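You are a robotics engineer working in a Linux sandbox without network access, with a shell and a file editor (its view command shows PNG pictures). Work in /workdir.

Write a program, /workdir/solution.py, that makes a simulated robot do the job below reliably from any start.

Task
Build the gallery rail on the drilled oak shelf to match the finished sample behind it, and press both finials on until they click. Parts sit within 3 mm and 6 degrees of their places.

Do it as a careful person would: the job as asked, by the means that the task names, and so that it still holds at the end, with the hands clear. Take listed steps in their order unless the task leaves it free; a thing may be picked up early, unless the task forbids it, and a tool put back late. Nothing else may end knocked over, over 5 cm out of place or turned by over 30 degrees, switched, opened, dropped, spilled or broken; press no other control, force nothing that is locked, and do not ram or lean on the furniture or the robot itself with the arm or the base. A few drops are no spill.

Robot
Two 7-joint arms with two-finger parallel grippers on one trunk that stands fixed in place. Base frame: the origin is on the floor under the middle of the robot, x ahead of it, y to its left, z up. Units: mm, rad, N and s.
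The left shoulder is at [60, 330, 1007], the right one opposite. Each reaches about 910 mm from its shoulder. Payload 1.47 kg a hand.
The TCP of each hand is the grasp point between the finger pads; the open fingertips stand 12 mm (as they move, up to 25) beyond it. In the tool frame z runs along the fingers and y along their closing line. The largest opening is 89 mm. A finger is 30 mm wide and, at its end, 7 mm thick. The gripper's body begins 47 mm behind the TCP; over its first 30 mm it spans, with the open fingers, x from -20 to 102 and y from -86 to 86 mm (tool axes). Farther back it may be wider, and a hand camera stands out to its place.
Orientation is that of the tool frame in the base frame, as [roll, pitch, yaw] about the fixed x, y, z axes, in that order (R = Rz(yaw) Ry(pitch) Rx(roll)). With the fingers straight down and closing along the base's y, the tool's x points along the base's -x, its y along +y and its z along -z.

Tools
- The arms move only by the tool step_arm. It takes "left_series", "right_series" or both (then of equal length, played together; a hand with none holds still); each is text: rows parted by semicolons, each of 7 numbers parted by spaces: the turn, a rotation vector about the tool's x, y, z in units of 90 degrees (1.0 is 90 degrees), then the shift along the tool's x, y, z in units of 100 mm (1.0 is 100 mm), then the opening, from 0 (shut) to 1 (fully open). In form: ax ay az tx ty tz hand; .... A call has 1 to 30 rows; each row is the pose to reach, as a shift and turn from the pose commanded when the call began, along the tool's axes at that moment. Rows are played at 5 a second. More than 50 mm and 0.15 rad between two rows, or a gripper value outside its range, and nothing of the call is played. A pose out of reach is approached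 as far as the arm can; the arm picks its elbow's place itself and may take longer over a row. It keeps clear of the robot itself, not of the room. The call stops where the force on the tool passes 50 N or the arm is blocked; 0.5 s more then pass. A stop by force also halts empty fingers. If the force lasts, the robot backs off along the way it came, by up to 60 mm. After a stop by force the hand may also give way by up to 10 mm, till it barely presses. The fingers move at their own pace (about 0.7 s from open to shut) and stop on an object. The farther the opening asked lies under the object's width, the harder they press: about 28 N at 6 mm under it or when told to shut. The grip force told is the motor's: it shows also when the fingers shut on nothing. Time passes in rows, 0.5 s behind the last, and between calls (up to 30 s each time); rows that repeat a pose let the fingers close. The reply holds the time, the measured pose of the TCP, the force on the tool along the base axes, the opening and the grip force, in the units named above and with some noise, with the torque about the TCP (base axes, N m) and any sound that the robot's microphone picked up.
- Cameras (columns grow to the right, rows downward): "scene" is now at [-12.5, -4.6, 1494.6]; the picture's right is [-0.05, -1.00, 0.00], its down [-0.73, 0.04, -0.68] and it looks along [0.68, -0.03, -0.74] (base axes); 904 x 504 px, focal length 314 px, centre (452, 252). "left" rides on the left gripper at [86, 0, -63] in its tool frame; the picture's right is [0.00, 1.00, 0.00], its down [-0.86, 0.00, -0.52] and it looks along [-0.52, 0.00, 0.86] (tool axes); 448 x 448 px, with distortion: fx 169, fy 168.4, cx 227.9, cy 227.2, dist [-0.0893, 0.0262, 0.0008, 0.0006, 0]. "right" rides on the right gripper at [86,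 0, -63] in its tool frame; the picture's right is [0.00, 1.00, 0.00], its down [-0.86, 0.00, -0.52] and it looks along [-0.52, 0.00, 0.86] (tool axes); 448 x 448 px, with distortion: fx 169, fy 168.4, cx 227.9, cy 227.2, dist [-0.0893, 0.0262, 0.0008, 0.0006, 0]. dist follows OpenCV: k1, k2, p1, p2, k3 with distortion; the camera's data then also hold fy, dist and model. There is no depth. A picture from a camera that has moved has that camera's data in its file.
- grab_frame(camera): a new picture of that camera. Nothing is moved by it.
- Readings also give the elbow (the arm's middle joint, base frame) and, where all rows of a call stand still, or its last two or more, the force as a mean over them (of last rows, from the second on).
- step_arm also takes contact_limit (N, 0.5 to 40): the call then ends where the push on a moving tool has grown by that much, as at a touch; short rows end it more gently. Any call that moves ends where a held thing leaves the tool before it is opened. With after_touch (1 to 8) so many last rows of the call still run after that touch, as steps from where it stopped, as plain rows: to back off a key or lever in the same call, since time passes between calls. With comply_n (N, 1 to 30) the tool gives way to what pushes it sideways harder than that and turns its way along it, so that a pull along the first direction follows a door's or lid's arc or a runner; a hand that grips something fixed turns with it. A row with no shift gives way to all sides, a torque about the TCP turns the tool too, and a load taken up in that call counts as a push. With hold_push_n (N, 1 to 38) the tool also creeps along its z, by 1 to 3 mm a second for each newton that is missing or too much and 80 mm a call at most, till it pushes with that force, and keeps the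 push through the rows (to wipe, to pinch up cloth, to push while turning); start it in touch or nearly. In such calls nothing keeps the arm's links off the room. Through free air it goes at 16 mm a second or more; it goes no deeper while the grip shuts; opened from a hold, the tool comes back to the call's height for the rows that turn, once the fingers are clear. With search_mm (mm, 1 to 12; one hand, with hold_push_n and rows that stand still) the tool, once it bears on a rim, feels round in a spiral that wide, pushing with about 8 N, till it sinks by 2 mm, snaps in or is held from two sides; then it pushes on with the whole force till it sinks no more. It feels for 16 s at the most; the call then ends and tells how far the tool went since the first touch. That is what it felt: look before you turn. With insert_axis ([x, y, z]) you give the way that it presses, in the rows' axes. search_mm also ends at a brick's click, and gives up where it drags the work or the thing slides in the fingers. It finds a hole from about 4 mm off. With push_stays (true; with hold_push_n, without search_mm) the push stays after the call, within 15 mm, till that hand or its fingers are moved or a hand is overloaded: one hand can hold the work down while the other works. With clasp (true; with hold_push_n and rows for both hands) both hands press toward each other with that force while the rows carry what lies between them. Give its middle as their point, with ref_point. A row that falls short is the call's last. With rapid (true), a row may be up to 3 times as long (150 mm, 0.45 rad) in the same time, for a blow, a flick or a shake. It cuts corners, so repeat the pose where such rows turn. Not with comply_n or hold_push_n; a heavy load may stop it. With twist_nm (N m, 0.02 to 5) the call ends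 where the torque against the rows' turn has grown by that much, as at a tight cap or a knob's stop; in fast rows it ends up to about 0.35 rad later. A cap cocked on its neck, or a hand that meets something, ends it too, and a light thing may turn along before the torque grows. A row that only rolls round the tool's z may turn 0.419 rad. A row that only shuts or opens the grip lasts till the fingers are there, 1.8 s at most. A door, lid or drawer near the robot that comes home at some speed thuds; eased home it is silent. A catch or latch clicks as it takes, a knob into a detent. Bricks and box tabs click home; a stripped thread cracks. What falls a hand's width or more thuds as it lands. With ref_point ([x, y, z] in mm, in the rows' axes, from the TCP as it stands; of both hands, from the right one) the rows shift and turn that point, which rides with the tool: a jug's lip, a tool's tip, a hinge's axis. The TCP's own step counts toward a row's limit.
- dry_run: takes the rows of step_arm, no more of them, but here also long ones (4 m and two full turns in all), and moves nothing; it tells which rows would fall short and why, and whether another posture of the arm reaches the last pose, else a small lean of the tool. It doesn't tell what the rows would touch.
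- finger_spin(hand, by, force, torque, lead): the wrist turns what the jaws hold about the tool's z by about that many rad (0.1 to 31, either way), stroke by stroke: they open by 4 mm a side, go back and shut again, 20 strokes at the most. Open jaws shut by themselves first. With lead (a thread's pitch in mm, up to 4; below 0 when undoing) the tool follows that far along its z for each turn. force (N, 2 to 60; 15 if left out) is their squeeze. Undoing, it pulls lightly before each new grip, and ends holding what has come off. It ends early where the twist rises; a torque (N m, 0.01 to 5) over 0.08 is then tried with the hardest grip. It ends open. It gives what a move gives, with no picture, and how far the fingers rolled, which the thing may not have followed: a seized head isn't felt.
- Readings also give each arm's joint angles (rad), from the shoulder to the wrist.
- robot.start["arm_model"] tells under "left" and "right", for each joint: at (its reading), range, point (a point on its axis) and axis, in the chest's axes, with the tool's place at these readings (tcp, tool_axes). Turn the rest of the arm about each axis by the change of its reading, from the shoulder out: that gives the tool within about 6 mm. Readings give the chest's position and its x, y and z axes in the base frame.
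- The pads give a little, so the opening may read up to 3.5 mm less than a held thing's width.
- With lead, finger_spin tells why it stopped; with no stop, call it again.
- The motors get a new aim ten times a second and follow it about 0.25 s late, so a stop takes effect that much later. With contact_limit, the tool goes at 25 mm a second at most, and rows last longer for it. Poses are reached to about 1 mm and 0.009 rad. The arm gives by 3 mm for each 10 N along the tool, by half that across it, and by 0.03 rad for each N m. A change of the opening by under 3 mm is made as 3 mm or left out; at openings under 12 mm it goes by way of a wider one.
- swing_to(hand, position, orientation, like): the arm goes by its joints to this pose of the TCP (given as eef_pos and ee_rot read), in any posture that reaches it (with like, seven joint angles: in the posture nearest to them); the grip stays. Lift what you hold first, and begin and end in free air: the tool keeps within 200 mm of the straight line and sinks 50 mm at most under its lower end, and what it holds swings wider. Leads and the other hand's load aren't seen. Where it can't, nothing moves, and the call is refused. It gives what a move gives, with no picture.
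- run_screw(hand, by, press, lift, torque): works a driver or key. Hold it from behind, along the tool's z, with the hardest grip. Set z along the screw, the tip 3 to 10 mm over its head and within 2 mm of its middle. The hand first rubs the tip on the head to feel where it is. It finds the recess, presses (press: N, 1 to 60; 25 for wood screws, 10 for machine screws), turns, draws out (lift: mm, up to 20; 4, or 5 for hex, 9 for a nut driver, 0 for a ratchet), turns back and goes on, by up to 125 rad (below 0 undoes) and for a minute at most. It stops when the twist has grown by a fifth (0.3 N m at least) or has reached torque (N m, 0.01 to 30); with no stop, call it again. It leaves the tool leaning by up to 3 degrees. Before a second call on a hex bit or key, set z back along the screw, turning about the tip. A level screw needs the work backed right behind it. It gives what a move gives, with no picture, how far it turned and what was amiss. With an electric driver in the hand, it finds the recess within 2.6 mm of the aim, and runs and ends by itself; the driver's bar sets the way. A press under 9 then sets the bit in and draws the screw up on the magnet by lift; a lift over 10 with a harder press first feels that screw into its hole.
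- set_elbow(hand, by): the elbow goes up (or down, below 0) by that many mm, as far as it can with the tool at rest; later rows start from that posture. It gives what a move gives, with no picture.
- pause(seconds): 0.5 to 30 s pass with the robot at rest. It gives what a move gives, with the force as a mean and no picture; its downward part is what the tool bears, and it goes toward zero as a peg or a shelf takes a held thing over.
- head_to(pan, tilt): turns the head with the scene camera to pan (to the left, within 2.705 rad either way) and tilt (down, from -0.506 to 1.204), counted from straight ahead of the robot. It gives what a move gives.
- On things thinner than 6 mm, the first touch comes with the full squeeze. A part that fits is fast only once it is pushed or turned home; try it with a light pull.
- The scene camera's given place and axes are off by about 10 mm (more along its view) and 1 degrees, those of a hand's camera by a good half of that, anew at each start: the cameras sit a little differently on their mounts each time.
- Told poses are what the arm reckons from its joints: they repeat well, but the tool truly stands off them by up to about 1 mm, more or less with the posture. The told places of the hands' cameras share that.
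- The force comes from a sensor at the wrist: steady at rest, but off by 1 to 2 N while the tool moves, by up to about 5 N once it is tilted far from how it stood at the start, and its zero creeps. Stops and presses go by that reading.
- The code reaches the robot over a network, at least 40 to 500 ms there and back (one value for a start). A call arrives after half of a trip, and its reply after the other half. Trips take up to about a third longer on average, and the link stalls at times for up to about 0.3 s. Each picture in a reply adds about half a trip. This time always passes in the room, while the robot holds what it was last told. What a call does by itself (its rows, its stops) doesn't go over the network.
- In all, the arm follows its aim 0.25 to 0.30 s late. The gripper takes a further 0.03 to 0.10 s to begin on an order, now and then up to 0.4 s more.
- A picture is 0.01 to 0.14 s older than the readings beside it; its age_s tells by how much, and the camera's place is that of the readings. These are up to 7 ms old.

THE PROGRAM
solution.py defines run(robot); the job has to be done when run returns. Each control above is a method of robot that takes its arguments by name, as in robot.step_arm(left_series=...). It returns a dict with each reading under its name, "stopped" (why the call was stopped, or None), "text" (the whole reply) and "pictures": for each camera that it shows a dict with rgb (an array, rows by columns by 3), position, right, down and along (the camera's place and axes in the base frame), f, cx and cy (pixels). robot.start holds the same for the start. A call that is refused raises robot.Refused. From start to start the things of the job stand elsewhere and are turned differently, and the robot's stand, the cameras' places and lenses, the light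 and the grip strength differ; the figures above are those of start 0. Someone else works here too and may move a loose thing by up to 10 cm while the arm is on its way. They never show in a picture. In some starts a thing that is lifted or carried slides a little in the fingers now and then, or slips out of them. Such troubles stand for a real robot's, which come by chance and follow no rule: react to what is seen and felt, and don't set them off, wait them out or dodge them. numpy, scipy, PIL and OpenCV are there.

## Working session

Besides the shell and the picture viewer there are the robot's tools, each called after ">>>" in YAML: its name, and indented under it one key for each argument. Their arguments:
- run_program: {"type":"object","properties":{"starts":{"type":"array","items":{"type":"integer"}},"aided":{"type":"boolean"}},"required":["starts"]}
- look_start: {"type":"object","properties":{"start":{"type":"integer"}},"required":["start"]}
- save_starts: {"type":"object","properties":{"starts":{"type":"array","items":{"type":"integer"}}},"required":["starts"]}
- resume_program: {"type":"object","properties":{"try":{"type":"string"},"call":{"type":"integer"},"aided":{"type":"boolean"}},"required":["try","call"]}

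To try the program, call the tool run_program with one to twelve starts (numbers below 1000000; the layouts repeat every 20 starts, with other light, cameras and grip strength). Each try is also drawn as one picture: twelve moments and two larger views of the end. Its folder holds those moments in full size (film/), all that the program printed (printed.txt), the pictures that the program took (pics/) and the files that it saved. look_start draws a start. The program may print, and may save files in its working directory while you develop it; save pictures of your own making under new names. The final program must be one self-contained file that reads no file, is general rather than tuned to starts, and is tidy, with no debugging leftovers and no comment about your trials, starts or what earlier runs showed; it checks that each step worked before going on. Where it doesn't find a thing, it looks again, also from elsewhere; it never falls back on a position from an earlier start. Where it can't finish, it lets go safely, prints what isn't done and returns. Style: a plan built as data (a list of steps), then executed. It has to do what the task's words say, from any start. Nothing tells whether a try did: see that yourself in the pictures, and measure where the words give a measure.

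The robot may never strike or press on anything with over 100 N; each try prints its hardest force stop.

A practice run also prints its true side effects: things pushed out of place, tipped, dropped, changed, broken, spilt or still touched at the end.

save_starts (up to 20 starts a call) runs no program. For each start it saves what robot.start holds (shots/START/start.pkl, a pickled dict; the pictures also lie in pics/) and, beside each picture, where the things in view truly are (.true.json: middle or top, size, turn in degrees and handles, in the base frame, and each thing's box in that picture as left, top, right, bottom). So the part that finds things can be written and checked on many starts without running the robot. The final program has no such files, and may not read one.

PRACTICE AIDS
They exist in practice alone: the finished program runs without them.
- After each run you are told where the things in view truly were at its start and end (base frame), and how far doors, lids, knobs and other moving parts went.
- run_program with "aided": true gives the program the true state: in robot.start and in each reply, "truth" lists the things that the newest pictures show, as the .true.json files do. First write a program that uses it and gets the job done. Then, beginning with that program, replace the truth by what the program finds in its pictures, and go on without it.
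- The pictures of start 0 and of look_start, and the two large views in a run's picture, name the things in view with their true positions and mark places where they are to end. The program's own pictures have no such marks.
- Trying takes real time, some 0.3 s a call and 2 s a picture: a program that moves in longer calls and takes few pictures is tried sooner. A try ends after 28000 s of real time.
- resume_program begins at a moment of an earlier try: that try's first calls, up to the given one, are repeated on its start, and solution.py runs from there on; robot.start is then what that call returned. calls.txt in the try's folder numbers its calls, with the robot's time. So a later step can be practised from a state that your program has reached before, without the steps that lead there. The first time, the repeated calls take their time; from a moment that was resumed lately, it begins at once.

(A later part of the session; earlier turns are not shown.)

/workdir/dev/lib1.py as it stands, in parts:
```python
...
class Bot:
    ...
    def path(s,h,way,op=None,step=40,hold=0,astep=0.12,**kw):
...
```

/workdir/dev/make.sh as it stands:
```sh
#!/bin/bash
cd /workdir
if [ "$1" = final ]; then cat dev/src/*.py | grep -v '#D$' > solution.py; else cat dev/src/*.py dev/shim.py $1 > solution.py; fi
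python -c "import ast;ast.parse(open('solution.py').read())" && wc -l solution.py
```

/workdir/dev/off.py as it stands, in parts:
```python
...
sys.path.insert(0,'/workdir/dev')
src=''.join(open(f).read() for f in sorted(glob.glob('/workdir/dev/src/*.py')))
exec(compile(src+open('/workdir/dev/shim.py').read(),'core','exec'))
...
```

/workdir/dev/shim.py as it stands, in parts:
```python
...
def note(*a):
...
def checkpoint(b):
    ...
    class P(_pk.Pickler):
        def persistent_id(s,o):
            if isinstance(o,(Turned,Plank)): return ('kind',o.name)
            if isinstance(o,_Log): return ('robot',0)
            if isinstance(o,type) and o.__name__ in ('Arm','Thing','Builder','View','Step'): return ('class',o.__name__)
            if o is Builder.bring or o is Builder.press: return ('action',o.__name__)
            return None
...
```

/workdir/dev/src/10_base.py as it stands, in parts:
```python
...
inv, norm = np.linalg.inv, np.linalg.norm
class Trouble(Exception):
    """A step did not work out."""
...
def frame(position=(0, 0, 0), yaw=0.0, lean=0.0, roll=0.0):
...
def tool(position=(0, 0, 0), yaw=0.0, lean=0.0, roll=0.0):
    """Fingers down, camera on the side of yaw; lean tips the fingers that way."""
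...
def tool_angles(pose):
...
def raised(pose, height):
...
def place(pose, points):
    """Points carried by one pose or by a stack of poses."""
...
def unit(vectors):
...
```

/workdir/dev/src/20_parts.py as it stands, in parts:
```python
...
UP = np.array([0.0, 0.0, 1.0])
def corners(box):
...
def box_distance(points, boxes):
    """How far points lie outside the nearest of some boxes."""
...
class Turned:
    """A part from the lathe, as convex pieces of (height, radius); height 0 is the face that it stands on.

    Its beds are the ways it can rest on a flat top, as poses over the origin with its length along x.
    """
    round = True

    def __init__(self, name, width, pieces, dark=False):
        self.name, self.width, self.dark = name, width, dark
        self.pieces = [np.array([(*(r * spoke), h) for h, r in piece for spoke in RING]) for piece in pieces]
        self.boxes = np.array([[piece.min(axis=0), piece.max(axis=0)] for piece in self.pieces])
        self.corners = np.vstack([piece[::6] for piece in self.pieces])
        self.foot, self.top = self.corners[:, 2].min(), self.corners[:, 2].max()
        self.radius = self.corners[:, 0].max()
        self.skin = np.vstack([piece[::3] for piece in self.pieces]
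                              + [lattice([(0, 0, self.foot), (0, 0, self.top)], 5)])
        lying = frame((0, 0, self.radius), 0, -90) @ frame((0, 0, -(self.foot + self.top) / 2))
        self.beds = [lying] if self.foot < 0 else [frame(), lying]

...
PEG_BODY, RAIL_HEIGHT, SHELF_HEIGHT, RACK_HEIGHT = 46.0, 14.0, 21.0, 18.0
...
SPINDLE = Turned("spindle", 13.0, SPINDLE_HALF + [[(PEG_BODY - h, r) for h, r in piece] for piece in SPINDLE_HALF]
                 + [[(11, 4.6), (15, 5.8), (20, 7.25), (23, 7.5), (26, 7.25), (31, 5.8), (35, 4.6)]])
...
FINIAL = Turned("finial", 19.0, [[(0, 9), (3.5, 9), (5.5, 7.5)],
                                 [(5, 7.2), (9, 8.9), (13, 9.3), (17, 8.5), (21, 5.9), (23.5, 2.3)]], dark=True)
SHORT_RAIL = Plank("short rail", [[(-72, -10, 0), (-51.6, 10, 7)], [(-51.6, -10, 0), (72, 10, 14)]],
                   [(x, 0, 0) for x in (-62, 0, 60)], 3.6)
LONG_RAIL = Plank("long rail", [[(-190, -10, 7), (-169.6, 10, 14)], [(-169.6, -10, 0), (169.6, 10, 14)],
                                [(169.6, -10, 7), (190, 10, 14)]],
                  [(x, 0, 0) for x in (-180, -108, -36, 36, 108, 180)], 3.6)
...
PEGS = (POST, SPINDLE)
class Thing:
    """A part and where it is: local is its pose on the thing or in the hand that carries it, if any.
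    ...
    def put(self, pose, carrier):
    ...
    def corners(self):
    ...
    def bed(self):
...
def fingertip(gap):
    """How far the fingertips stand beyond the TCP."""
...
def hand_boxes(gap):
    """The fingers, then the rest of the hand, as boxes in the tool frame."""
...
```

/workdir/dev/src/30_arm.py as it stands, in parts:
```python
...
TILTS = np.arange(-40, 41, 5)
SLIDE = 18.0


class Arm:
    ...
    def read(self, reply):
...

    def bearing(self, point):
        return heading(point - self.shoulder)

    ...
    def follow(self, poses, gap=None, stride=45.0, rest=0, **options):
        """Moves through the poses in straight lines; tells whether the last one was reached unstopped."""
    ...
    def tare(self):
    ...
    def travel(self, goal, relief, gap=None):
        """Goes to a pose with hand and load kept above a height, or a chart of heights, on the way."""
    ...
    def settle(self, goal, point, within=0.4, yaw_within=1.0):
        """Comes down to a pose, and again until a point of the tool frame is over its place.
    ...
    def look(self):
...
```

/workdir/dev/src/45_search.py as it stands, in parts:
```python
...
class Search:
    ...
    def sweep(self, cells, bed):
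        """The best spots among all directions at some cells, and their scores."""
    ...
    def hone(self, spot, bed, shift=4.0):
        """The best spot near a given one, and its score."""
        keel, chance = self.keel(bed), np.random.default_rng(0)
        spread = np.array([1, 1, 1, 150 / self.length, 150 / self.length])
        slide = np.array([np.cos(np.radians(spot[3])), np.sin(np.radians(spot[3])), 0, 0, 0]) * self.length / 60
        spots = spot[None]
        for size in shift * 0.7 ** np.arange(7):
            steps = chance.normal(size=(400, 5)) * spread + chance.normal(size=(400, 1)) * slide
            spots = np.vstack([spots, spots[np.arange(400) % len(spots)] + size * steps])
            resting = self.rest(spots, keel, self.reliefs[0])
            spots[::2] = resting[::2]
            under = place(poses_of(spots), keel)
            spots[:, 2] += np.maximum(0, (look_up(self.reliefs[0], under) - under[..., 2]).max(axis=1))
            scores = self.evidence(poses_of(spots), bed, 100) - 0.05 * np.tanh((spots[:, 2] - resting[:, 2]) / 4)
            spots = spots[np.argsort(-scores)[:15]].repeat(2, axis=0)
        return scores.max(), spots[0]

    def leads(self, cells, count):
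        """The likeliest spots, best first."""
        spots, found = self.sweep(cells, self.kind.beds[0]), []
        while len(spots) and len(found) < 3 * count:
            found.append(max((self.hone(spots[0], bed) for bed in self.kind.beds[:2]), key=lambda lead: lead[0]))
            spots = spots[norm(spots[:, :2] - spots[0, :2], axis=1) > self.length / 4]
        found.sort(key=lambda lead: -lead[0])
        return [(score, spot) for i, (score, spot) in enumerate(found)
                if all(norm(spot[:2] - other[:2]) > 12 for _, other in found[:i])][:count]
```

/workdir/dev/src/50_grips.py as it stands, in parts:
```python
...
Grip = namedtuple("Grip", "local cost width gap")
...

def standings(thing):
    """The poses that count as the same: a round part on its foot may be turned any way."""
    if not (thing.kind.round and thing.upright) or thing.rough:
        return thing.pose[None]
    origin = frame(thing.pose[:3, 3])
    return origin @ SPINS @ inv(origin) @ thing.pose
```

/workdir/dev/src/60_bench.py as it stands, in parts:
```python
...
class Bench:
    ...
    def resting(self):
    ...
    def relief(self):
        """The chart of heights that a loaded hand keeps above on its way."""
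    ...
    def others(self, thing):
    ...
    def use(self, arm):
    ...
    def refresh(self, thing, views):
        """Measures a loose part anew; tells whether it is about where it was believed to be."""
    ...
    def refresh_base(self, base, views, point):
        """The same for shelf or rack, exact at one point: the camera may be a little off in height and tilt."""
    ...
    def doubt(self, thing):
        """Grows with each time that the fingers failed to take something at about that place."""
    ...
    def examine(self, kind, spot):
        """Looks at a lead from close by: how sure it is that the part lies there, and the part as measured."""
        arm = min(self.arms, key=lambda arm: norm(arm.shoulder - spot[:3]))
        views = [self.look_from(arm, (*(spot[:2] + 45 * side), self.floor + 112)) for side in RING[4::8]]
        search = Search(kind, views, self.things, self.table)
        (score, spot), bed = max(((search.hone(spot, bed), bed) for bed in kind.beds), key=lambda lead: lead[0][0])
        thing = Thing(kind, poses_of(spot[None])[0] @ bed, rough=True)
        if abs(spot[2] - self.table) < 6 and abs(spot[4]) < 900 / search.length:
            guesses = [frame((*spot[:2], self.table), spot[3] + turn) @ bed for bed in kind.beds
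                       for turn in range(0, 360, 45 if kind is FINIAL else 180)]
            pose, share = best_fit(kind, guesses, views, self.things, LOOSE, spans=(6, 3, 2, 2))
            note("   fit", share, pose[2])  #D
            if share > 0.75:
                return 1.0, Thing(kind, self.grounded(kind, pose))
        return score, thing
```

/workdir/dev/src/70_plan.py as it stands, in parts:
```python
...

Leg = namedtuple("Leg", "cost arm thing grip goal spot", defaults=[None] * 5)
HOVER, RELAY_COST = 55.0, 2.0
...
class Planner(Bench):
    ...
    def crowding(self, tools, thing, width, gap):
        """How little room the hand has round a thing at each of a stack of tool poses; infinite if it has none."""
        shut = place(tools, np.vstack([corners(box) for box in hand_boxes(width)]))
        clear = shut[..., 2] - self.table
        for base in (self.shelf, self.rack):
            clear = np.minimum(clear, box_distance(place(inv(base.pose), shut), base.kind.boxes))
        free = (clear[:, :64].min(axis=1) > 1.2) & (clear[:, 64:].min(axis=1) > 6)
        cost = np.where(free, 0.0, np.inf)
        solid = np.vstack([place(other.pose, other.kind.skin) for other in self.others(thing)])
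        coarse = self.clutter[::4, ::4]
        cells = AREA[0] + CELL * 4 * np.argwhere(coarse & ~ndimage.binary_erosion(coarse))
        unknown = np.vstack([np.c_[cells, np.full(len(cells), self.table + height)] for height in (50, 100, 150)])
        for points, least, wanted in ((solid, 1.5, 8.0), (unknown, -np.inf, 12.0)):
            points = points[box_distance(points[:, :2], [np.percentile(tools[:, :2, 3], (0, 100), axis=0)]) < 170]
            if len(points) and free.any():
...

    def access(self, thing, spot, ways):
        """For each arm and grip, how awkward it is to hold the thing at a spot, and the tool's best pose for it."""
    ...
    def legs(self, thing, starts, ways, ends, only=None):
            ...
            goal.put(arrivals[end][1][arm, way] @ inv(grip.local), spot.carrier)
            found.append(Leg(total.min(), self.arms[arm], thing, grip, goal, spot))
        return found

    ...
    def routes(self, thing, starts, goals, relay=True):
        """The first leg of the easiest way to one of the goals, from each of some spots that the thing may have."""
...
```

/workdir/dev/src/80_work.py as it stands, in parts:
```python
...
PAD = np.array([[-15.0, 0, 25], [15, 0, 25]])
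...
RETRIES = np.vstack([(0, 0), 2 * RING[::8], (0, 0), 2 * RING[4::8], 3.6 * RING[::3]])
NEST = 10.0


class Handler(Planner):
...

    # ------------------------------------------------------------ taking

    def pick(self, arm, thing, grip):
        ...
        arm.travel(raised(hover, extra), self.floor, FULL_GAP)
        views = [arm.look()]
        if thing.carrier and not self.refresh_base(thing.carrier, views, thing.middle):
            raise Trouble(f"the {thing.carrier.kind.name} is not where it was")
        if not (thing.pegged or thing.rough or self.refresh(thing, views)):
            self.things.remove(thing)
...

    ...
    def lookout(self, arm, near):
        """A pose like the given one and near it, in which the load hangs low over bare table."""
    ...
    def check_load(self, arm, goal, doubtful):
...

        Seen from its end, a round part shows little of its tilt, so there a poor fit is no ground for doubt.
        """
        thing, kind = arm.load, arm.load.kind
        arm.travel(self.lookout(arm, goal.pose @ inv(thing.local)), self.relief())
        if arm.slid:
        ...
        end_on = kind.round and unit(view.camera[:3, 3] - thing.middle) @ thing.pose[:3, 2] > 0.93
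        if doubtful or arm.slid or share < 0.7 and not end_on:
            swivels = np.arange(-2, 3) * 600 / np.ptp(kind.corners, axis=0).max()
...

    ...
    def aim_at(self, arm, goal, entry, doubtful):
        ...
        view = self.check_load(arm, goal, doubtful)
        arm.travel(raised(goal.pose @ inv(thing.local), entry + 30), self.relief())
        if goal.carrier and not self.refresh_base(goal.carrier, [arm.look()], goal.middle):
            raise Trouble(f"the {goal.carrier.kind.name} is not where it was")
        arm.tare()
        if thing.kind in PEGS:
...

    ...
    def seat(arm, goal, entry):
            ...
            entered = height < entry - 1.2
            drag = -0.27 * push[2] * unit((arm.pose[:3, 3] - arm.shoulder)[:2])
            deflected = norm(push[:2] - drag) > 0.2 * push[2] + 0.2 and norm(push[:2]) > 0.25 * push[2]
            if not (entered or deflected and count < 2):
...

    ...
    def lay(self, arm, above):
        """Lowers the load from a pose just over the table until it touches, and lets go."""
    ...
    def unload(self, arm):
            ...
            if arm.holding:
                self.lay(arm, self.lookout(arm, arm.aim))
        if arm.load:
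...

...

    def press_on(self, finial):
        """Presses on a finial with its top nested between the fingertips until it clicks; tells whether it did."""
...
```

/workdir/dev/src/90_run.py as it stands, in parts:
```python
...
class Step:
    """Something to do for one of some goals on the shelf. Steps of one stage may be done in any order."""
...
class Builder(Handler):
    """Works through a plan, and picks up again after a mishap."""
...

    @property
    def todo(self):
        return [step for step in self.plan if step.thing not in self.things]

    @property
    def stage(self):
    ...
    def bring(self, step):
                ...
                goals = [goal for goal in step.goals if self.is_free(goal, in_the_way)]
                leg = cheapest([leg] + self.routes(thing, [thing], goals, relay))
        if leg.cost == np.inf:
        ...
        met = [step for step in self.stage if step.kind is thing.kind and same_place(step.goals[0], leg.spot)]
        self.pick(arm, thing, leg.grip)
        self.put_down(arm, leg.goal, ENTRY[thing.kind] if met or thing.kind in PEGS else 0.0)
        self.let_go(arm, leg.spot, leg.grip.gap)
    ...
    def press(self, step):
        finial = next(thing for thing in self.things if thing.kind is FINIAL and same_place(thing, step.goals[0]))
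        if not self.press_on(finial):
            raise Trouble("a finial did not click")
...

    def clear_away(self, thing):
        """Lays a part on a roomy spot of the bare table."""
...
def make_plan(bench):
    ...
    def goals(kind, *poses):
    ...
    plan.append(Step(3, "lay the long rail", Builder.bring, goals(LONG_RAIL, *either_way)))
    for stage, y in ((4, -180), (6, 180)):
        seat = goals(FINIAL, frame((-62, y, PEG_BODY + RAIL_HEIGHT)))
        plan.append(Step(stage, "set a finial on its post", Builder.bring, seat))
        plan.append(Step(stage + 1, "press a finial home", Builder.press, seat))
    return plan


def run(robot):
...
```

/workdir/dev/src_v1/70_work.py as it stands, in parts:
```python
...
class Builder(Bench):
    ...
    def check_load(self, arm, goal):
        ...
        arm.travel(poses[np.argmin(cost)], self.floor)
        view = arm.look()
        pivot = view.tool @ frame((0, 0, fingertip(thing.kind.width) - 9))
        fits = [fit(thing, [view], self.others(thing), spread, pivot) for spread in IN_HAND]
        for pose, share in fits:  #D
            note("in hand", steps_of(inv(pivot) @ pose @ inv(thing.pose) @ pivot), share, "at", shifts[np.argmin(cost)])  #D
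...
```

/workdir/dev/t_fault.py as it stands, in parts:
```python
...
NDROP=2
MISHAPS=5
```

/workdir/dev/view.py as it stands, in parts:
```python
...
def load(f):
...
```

View /workdir/dev/v.png

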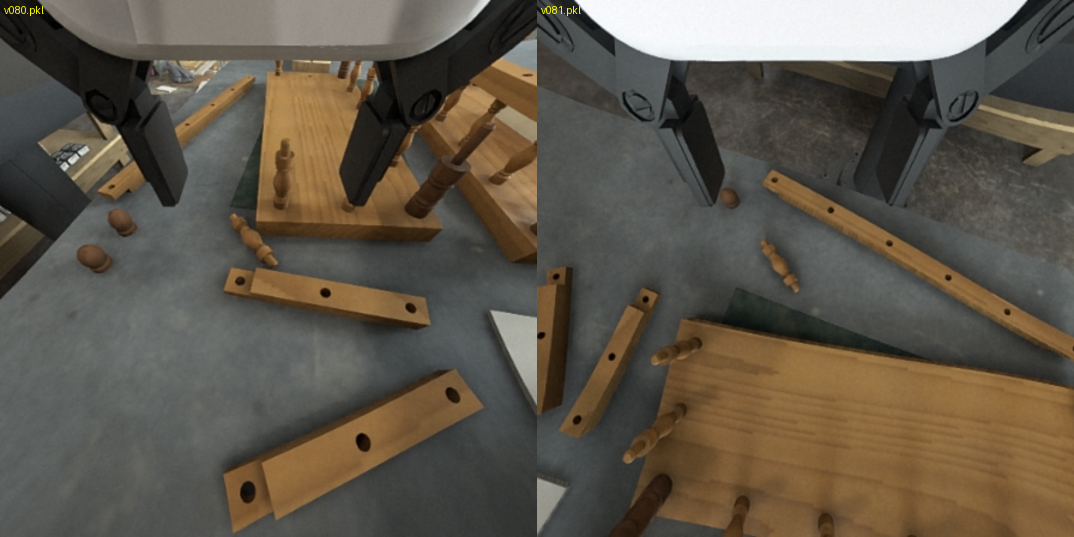

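```bash
cd /workdir; cp -r dev/src dev/src_v2; python - <<'E'
import re
def sub(f,a,b,n=1):
    p='/workdir/dev/src/'+f; s=open(p).read(); assert s.count(a)>=1,(f,a); open(p,'w').write(s.replace(a,b) if n==0 else s.replace(a,b,n))
# standing bed for all turned parts
sub('20_parts.py',"self.beds = [lying] if self.foot < 0 else [frame(), lying]","self.beds = [frame((0, 0, -self.foot)), lying]")
sub('20_parts.py',"Its beds are the ways it can rest on a flat top, as poses over the origin with its length along x.","Its beds are the ways it can rest on a flat top, as poses over the origin: standing, and lying along x.")
sub('45_search.py','''        spots, found = self.sweep(cells, self.kind.beds[0]), []
        while len(spots) and len(found) < 3 * count:
            found.append(max((self.hone(spots[0], bed) for bed in self.kind.beds[:2]), key=lambda lead: lead[0]))
            spots = spots[norm(spots[:, :2] - spots[0, :2], axis=1) > self.length / 4]
''','''        first, second, found = *self.kind.beds[:2], []
        for beds, tries in (([first], count), ([second], 3 * count)) if self.kind in PEGS else (([first, second], 3 * count),):
            spots = self.sweep(cells, beds[0])
            for _ in range(tries):
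                if len(spots):
                    found.append(max((self.hone(spots[0], bed) for bed in beds), key=lambda lead: lead[0]))
                    spots = spots[norm(spots[:, :2] - spots[0, :2], axis=1) > self.length / 4]
''')
sub('45_search.py','''            spots[::2] = resting[::2]
''','''            spots[::every] = resting[::every]
''')
sub('45_search.py','''        spots = spot[None]
        for size''','''        spots, every = spot[None], 1 if self.kind is FINIAL or bed[2, 2] * self.kind.round > 0.5 else 2
        for size''')
sub('45_search.py','''"""The best spot near a given one, and its score."""''','''"""The best spot near a given one, and its score. A long part may also lean on something unknown."""''')
sub('60_bench.py','''        if abs(spot[2] - self.table) < 6 and abs(spot[4]) < 900 / search.length:''','''        if spot[2] - self.table < (20 if kind.round else 6) and (kind.round or abs(spot[4]) < 900 / search.length):''')
sub('60_bench.py','''            if share > 0.75:
                return 1.0''','''            if share > 0.75 and place(pose, kind.corners)[:, 2].min() < self.table + 5:
                return 1.0''')
# hand against planks, open as well as shut
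sub('70_plan.py','''        shut = place(tools, np.vstack([corners(box) for box in hand_boxes(width)]))
        clear = shut[..., 2] - self.table
        for base in (self.shelf, self.rack):
            clear = np.minimum(clear, box_distance(place(inv(base.pose), shut), base.kind.boxes))
        free = (clear[:, :64].min(axis=1) > 1.2) & (clear[:, 64:].min(axis=1) > 6)
''','''        hand = place(tools, np.vstack([corners(box) for box in (*hand_boxes(gap)[:8], *hand_boxes(width))]))
        clear = hand[..., 2] - self.table
        for plank in (other for other in self.others(thing) if not other.kind.round):
            clear = np.minimum(clear, box_distance(place(inv(plank.pose), hand), plank.kind.boxes))
        free = (clear[:, :128].min(axis=1) > 1.2) & (clear[:, 128:].min(axis=1) > 6)
''')
sub('70_plan.py','''Leg = namedtuple("Leg", "cost arm thing grip goal spot", defaults=[None] * 5)''','''Leg = namedtuple("Leg", "cost arm thing grip start goal spot", defaults=[None] * 6)''')
sub('70_plan.py','''self.arms[arm], thing, grip, goal, spot))''','''self.arms[arm], thing, grip, start, goal, spot))''')
sub('50_grips.py','''def standings(thing):''','''def readings(thing):
    """A lying spindle has its top at whichever end suits."""
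    if thing.kind is not SPINDLE or thing.upright:
        return [thing]
    return [thing, Thing(SPINDLE, frame(thing.middle, 180) @ frame(-thing.middle) @ thing.pose)]


def standings(thing):''')
sub('90_run.py','self.routes(thing, [thing], goals, relay)','self.routes(thing, readings(thing), goals, relay)')
sub('90_run.py','''        self.pick(arm, thing, leg.grip)
        self.put_down''','''        thing.put(leg.start.pose, thing.carrier)
        self.pick(arm, thing, leg.grip)
        self.put_down''')
# finial in hand
sub('80_work.py','''        Seen from its end, a round part shows little of its tilt, so there a poor fit is no ground for doubt.
        """
        thing, kind = arm.load, arm.load.kind
''','''        A peg seen from its end shows little of its tilt, and a finial none, so there a poor fit is no ground for doubt.
        """
        thing, kind = arm.load, arm.load.kind
        if kind is FINIAL and arm.slid:
            raise Trouble("the finial has shifted in the fingers")
''')
sub('80_work.py','''        if doubtful or arm.slid or share < 0.7 and not end_on:''','''        if kind is not FINIAL and (doubtful or arm.slid or share < 0.7 and not end_on):''')
sub('80_work.py','''        arm.travel(raised(goal.pose @ inv(thing.local), entry + 30), self.relief())
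        if goal.carrier and not self.refresh_base(goal.carrier, [arm.look()], goal.middle):
            raise Trouble(f"the {goal.carrier.kind.name} is not where it was")
''','''        arm.travel(raised(goal.pose @ inv(thing.local), entry + 30), self.relief())
        if goal.carrier:
            self.check_base(arm, goal, arm.look())
''')
sub('80_work.py','''        views = [arm.look()]
        if thing.carrier and not self.refresh_base(thing.carrier, views, thing.middle):
            raise Trouble(f"the {thing.carrier.kind.name} is not where it was")
        if not (thing.pegged or thing.rough or self.refresh(thing, views)):''','''        view = arm.look()
        if thing.carrier:
            self.check_base(arm, thing, view)
        if not (thing.pegged or thing.rough or self.refresh(thing, [view])):''')
sub('80_work.py','''    # ------------------------------------------------------------ taking
''','''    def check_base(self, arm, thing, view):
        """Measures anew what a thing stands on; if the hand hides too much of it, from further back."""
        base, here = thing.carrier, arm.aim
        if not self.refresh_base(base, [view], thing.middle):
            arm.travel(frame((0, 0, 30) + 90 * arm.inward) @ here, self.relief())
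            if not self.refresh_base(base, [arm.look()], thing.middle):
                raise Trouble(f"the {base.kind.name} is not where it was")
            arm.travel(here, self.relief())

    # ------------------------------------------------------------ taking
''')
sub('30_arm.py','''    def bearing(self, point):''','''    @property
    def inward(self):
        return unit((self.shoulder - self.pose[:3, 3]) * [1, 1, 0])

    def bearing(self, point):''')
sub('30_arm.py','SLIDE = 18.0\n','SLIDE = 18.0\nDRIFT = 0.27  # a hand that pushes down gives way outward by this share\n')
sub('80_work.py','''            drag = -0.27 * push[2] * unit((arm.pose[:3, 3] - arm.shoulder)[:2])
''','''            drag = DRIFT * push[2] * arm.inward[:2]
''')
sub('80_work.py','''                self.lay(arm, self.lookout(arm, arm.aim))''','''                self.lay(arm, self.lookout(arm, frame((min(0, 600 - arm.aim[0, 3]), 0, 0)) @ arm.aim))''')
p='/workdir/dev/src/80_work.py'; s=open(p).read(); i=s.index('    def press_on(')
s=s[:i]+'''    # ------------------------------------------------------------ pressing

    def bear_on(self, thing, point, poses, gap, most):
        """Presses down on a point of a thing with the fingertips, until it clicks or the push has grown to most.

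        Tells whether it clicked, and how far above their pose the fingers stayed.
        """
        ways = [Grip(pose, (roll / 25) ** 2, gap, gap + 20) for roll, pose in zip(ROLLS, poses)]
        cost, poses = self.access(thing, Thing(FINIAL, frame(point)), ways)
        index = np.unravel_index(np.argmin(cost + [way.cost for way in ways]), cost.shape)
        if cost[index] == np.inf:
            raise Trouble(f"the {thing.kind.name} cannot be reached to press on it")
        arm, pose = self.arms[index[0]], poses[index]
        self.use(arm)
        arm.travel(raised(pose, 30), self.floor, gap)
        arm.settle(raised(pose, 12), PAD.mean(axis=0), 0.8)
        arm.tare()
        push, clicked, moving = 0.0, False, True
        while moving and not clicked and push < most and arm.pose[2, 3] > pose[2, 3] - 12:
            drift, step = (arm.pose - pose)[:3, 3] * [1, 1, 0], 3 if push < 36 else 1.5
            shift = step * (DRIFT * arm.inward * (push > 1) - UP) - 0.5 * drift
            moving = arm.follow([frame(shift) @ arm.aim], rest=2) and arm.aim[2, 3] > pose[2, 3] - 60
            push = (arm.force - arm.zero)[2]
            clicked = any(sound in arm.reply.get("heard", "") for sound in ("snap", "click"))
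            note("press", tool_angles(pose), arm.aim[:3, 3] - pose[:3, 3], arm.pose[:3, 3] - pose[:3, 3], arm.force - arm.zero, arm.opening)  #D
        height = arm.pose[2, 3] - pose[2, 3]
        arm.follow([raised(pose, max(height, 0) + 2)], stride=10)
        arm.follow([raised(pose, 40)], 30)
        return clicked, height

    def click_on(self, finial):
        """Presses on a finial with its top nested between the fingertips; tells whether it clicked.

        Slanted fingers are set a little short, or they would push the post over outward.
        """
        poses = [tool((0, -np.sign(roll), 15), 0, 0, roll) @ frame((0, 0, -7 - fingertip(NEST))) for roll in ROLLS]
        return self.bear_on(finial, finial.pose[:3, 3], poses, NEST, 44)[0]

    def tamp(self, rail, point):
        """Presses on a rail's top with the edge of the shut fingers; tells how far it stands proud."""
        poses = [tool(0, 0, 0, roll) @ frame((0, -7 * np.sign(roll), -fingertip(0))) for roll in ROLLS]
        return self.bear_on(rail, point, poses, 0, 7)[1]

'''
s=s.replace("NEST = 10.0\n","NEST, ROLLS = 10.0, range(-35, 36, 5)\n")
open(p,'w').write(s)
sub('90_run.py','if not self.press_on(finial):','if not self.click_on(finial):')
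sub('90_run.py','''    def clear_away(self, thing):''','''    def bed_in(self, step):
        """Presses a rail down at the step's spot. A long rail that stays proud is laid anew."""
        spot, = step.goals
        laying = min((other for other in self.plan if other.kind is step.kind and other.action is Builder.bring),
                     key=lambda other: norm(other.thing.middle - spot.middle))
        if self.tamp(laying.thing, spot.pose[:3, 3] + RAIL_HEIGHT * UP) > 2.5:
            if step.kind is LONG_RAIL:
                laying.thing = None
            raise Trouble(f"the {step.kind.name} stands proud")
        step.thing = laying.thing
        return True

    def clear_away(self, thing):''')
sub('90_run.py','''    for stage, y in ((4, -180), (6, 180)):''','''    for y in (144, -144):
        plan.append(Step(4, "press the long rail down", Builder.bed_in, goals(LONG_RAIL, frame((-62, y, PEG_BODY)))))
    for stage, y in ((5, -180), (7, 180)):''')
sub('90_run.py','''Builder.press, seat))
''','''Builder.press, seat))
    for y in (180, -180):
        plan.append(Step(9, "press a short rail down", Builder.bed_in, goals(SHORT_RAIL, frame((40, y, PEG_BODY)))))
''')
E
sed -i "s/if o is Builder.bring or o is Builder.press:/if o in (Builder.bring, Builder.press, Builder.bed_in) if callable(o) and not isinstance(o,type) else False:/" dev/shim.py
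python - <<'E'
import sys; sys.path.insert(0,'/workdir/dev')
exec(open('/workdir/dev/off.py').read())
for roll in (-30,0,30):
    p=tool(0,0,0,roll)@frame((0,-7*np.sign(roll),-fingertip(0)))
    print(roll,place(p,np.array([[0,7,fingertip(0)],[0,-7,fingertip(0)]])),p[:3,2])
E
cat dev/o14.py
```

```text
-30 [[  0.   -12.12   7.  ]
 [  0.     0.     0.  ]] [ 0.   -0.5  -0.87]
0 [[ 0. -7.  0.]
 [ 0.  7.  0.]] [ 0.  0. -1.]
30 [[ 0.    0.    0.  ]
 [ 0.   12.12  7.  ]] [ 0.    0.5  -0.87]
from off import *
import json, os
os.chdir('/workdir')
_kl=[]
class Sim(Builder):
    def pick(s,arm,thing,grip): s.held=thing; s.g=grip; arm.load=thing; thing.put(thing.pose,None); s.pose0=thing.pose
    def put_down(s,*a): pass
    def let_go(s,arm,spot,gap): t=arm.load; arm.load=None; t.local,t.carrier,t.rough=spot.local,spot.carrier,spot.rough
    def is_there(s,*a): return True
    def press_on(s,f): return True
    def pass_over(s,g,t,grip):
        t.load,g.load=g.load,None
        hold=tool((580,0,s.floor+50),roll=-45*g.sign); rp=hold@inv(s.g.local); c=rp@grip.local
        print('   pass',g.strain(hold),g.posture(hold),t.strain(c),t.posture(c),tool_angles(c),c[:3,3]); t.load.local=rp
    def lay_out(s,leg): t=leg.arm.load; leg.arm.load=None; t.local,t.carrier,t.rough=leg.spot.local,None,False; print('   laid',t.middle,tool_angles(leg.goal.pose@leg.grip.local))
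    def take_stock(s,*a): raise SystemExit('STUCK')
    def unload(s,a): pass
Arm.grip=lambda *a:None; Arm.look=lambda *a:None
_fit=fit
def fit(*a,**k): return None,0
import off; off.fit=fit; off.note=lambda *a: (print(*a) if a[0] in('=====','===== turn over','TROUBLE') and (VERBOSE or 'TROUBLE' in a[0] or float(a[2] if a[0]=='=====' else 9)>2) else None)
VERBOSE=0
def world(i):
    S=pickle.load(open(f'shots/{i}/start.pkl','rb')); b=Sim(FakeRobot(S))
    T=json.load(open(f'shots/{i}/pics/000_scene.true.json'))['things']
    t=T[0]; b.shelf=Thing(SHELF,frame((*t['centre'][:2],761),t['yaw']+90))
    pegs=[t for t in T if 'spindle' in t['name'] or 'post' in t['name']]
    y=max(t['centre'][1] for t in pegs)-72
    b.rack=Thing(RACK,frame((700,y,758))); b.things=[b.shelf,b.rack]+[Thing(POST if h[1]>70 else SPINDLE,frame(h),b.rack) for h in RACK_HOLES]
    for t in T:
        c=(*t['centre'][:2],740)
        if 'short' in t['name']: b.things.append(Thing(SHORT_RAIL,frame(c,t['yaw']+90)))
        if 'long' in t['name']: b.things.append(Thing(LONG_RAIL,frame(c,t['yaw'])))
        if 'finial' in t['name']: b.things.append(Thing(FINIAL,frame(c,t['yaw'])@FINIAL.beds[int(t['tilt']>45)]))
    for kind,spots in ((SHORT_RAIL,[(760,-330),(760,-400)]),(FINIAL,[(560,-330),(600,-400)]),(LONG_RAIL,[(560,0)])):
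        for k in range(PARTS[kind]-sum(t.kind is kind for t in b.things)): b.things.append(Thing(kind,frame((*spots[k],740),90*(kind is LONG_RAIL))))
    b.clutter[182:,:165]=1
    return b
def go(b):
    t0=time.time()
    try: b.build(make_plan(b))
    except SystemExit: print('STUCK',[s.text for s in b.todo][:3])
    print('%.0fs'%(time.time()-t0))
if __name__=='__main__':
  for i in map(int,sys.argv[1:]):
    print('LAYOUT',i); go(world(i))
```

```bash
cd /workdir/dev; python - <<'E'
s=open('o14.py').read()
s=s.replace("    def press_on(s,f): return True\n","""    def bear_on(s,thing,point,poses,gap,most):
        ways = [Grip(pose, (roll / 25) ** 2, gap, gap + 20) for roll, pose in zip(ROLLS, poses)]
        cost, poses = s.access(thing, Thing(FINIAL, frame(point)), ways)
        index = np.unravel_index(np.argmin(cost + [way.cost for way in ways]), cost.shape)
        print('   press',thing.kind.name,point,'%.2f'%cost[index],index[0],tool_angles(poses[index])); return True,0
""")
open('o14.py','w').write(s)
E
python o14.py 0 14 3 10 2>&1 | cut -c1-190
```

```text
LAYOUT 0
===== lay a short rail 2.25 right [ 716. -395.  747.] [-18.  15.   0.] grip [-16.49   0.    30.12] 36.0 -> [763. -10. 768.] [-0. 15.  0.]
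   press long rail [683. 134. 821.] 0.01 0 [-0.  0.  0.]
   press long rail [ 683. -154.  821.] 0.01 1 [-0.  0.  0.]
   press finial [ 683. -190.  821.] 0.00 1 [10. -0.  0.]
   press finial [683. 170. 821.] 0.00 0 [-10.  -0.   0.]
   press short rail [785. 170. 821.] 0.09 0 [-70.  -0.  15.]
   press short rail [ 785. -190.  821.] 0.07 1 [ 70.  -0. -15.]
20s
LAYOUT 14
===== stand a post 2.48 left [676. 407. 788.] [60.  5.  0.] grip [-1.09 -1.89 49.  ] 36.0 -> [676.65 169.85 791.  ] [-10.   5.   0.]
===== stand a spindle 2.50 right [676. 299. 781.] [50. 41.  0.] grip [-10.56 -12.59  51.9 ] 29.0 -> [846.81 -92.59 784.  ] [-10.  41.   0.]
===== lay a short rail 4.52 right [ 749. -309.  747.] [-2. 15.  0.] grip [-36.49   0.    30.12] 36.0 -> [736.77  70.78 768.  ] [10. 15.  0.]
===== lay a short rail 2.42 left [736.77  70.78 768.  ] [-170.   -0.    0.] grip [-10.    -0.    27.09] 36.0 -> [735.74 180.27 814.  ] [10. -0.  0.]
===== lay a short rail 5.06 right [ 725. -376.  747.] [ -1. -15.   0.] grip [-23.51   0.    30.12] 36.0 -> [761.78 -71.03 768.  ] [-170.  -15.    0.]
===== lay the long rail 3.36 left [564.  -8. 747.] [-98.  45.   0.] grip [-115.14    0.     30.35] 36.0 -> [828.06  13.77 814.  ] [-80.  45.   0.]
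   press long rail [ 853.06 -128.05  821.  ] 0.20 1 [100.  -0. -30.]
   press long rail [803.05 155.58 821.  ] 0.08 0 [-80.   0.  20.]
   press finial [796.8  191.03 821.  ] 0.10 0 [-80.   0.  15.]
   press finial [ 859.31 -163.5   821.  ] 0.09 1 [-60.  -0.  30.]
   press short rail [ 758.86 -181.21  821.  ] 0.14 1 [ 80.  -0. -10.]
   press short rail [696.35 173.32 821.  ] 0.03 0 [10. -0.  0.]
39s
LAYOUT 3
===== stand a post 2.27 left [676. 457. 788.] [60.  5.  0.] grip [-1.09 -1.89 49.  ] 36.0 -> [641.58 165.4  791.  ] [-11.   5.   0.]
===== lay a short rail 2.69 right [ 763. -344.  747.] [30. 15.  0.] grip [-36.49   0.    30.12] 36.0 -> [713.29  67.41 768.  ] [69. 15.  0.]
===== lay a short rail 2.88 right [ 739. -263.  747.] [179.  -0.   0.] grip [10.    0.   27.09] 36.0 -> [ 757.16 -180.78  814.  ] [ 9. -0.  0.]
   press long rail [ 812.76 -135.53  821.  ] 0.22 1 [100.  -0. -20.]
   press long rail [767.71 148.93 821.  ] 0.20 0 [-90.  -0.  10.]
   press finial [762.08 184.48 821.  ] 0.05 0 [-60.  -0.  10.]
   press finial [ 818.39 -171.08  821.  ] 0.10 1 [ 80.   0. -20.]
   press short rail [ 717.65 -187.04  821.  ] 0.03 1 [10. -0.  0.]
   press short rail [661.33 168.53 821.  ] 0.05 0 [10. -0.  0.]
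27s
LAYOUT 10
===== stand a post 2.08 left [676. 457. 788.] [-50.  41.   0.] grip [-10.58  12.61  42.94] 36.0 -> [ 801.6  -127.21  791.  ] [-27.  41.  -0.]
===== lay a short rail 3.19 right [ 704. -343.  747.] [ -5. -15.   0.] grip [-3.51 -0.   30.12] 36.0 -> [735.36 -10.27 768.  ] [173. -15.   0.]
===== lay the long rail 4.83 left [570. 107. 747.] [-93.  15.   0.] grip [-6.49 -0.   30.12] 36.0 -> [706.82  60.87 824.5 ] [-97.   16.1   0. ]
===== lay the long rail 2.41 left [706.82  60.87 824.5 ] [-96.23 -13.66  34.99] grip [ 3.91 -8.36 18.94] 36.0 -> [823.54  51.44 814.  ] [-97. -15.  35.]
   press long rail [805.99 -91.48 821.  ] 0.07 1 [ 80.  -0. -25.]
   press long rail [841.09 194.37 821.  ] 0.14 0 [-80.   0.  25.]
   press finial [845.47 230.1  821.  ] 0.08 0 [ 60.  -0. -25.]
   press finial [ 801.6  -127.21  821.  ] 0.08 1 [ 80.   0. -20.]
   press short rail [ 700.36 -114.78  821.  ] 0.09 1 [-10.  -0.   0.]
   press short rail [744.23 242.53 821.  ] 0.15 0 [-10.  -0.   0.]
28s
```

```bash
cd /workdir; sed -i 's/^NDROP=2/NDROP=3/; s/^MISHAPS=5/MISHAPS=9/' dev/t_fault.py; dev/make.sh dev/t_fault.py
```

```text
1853 solution.py
```

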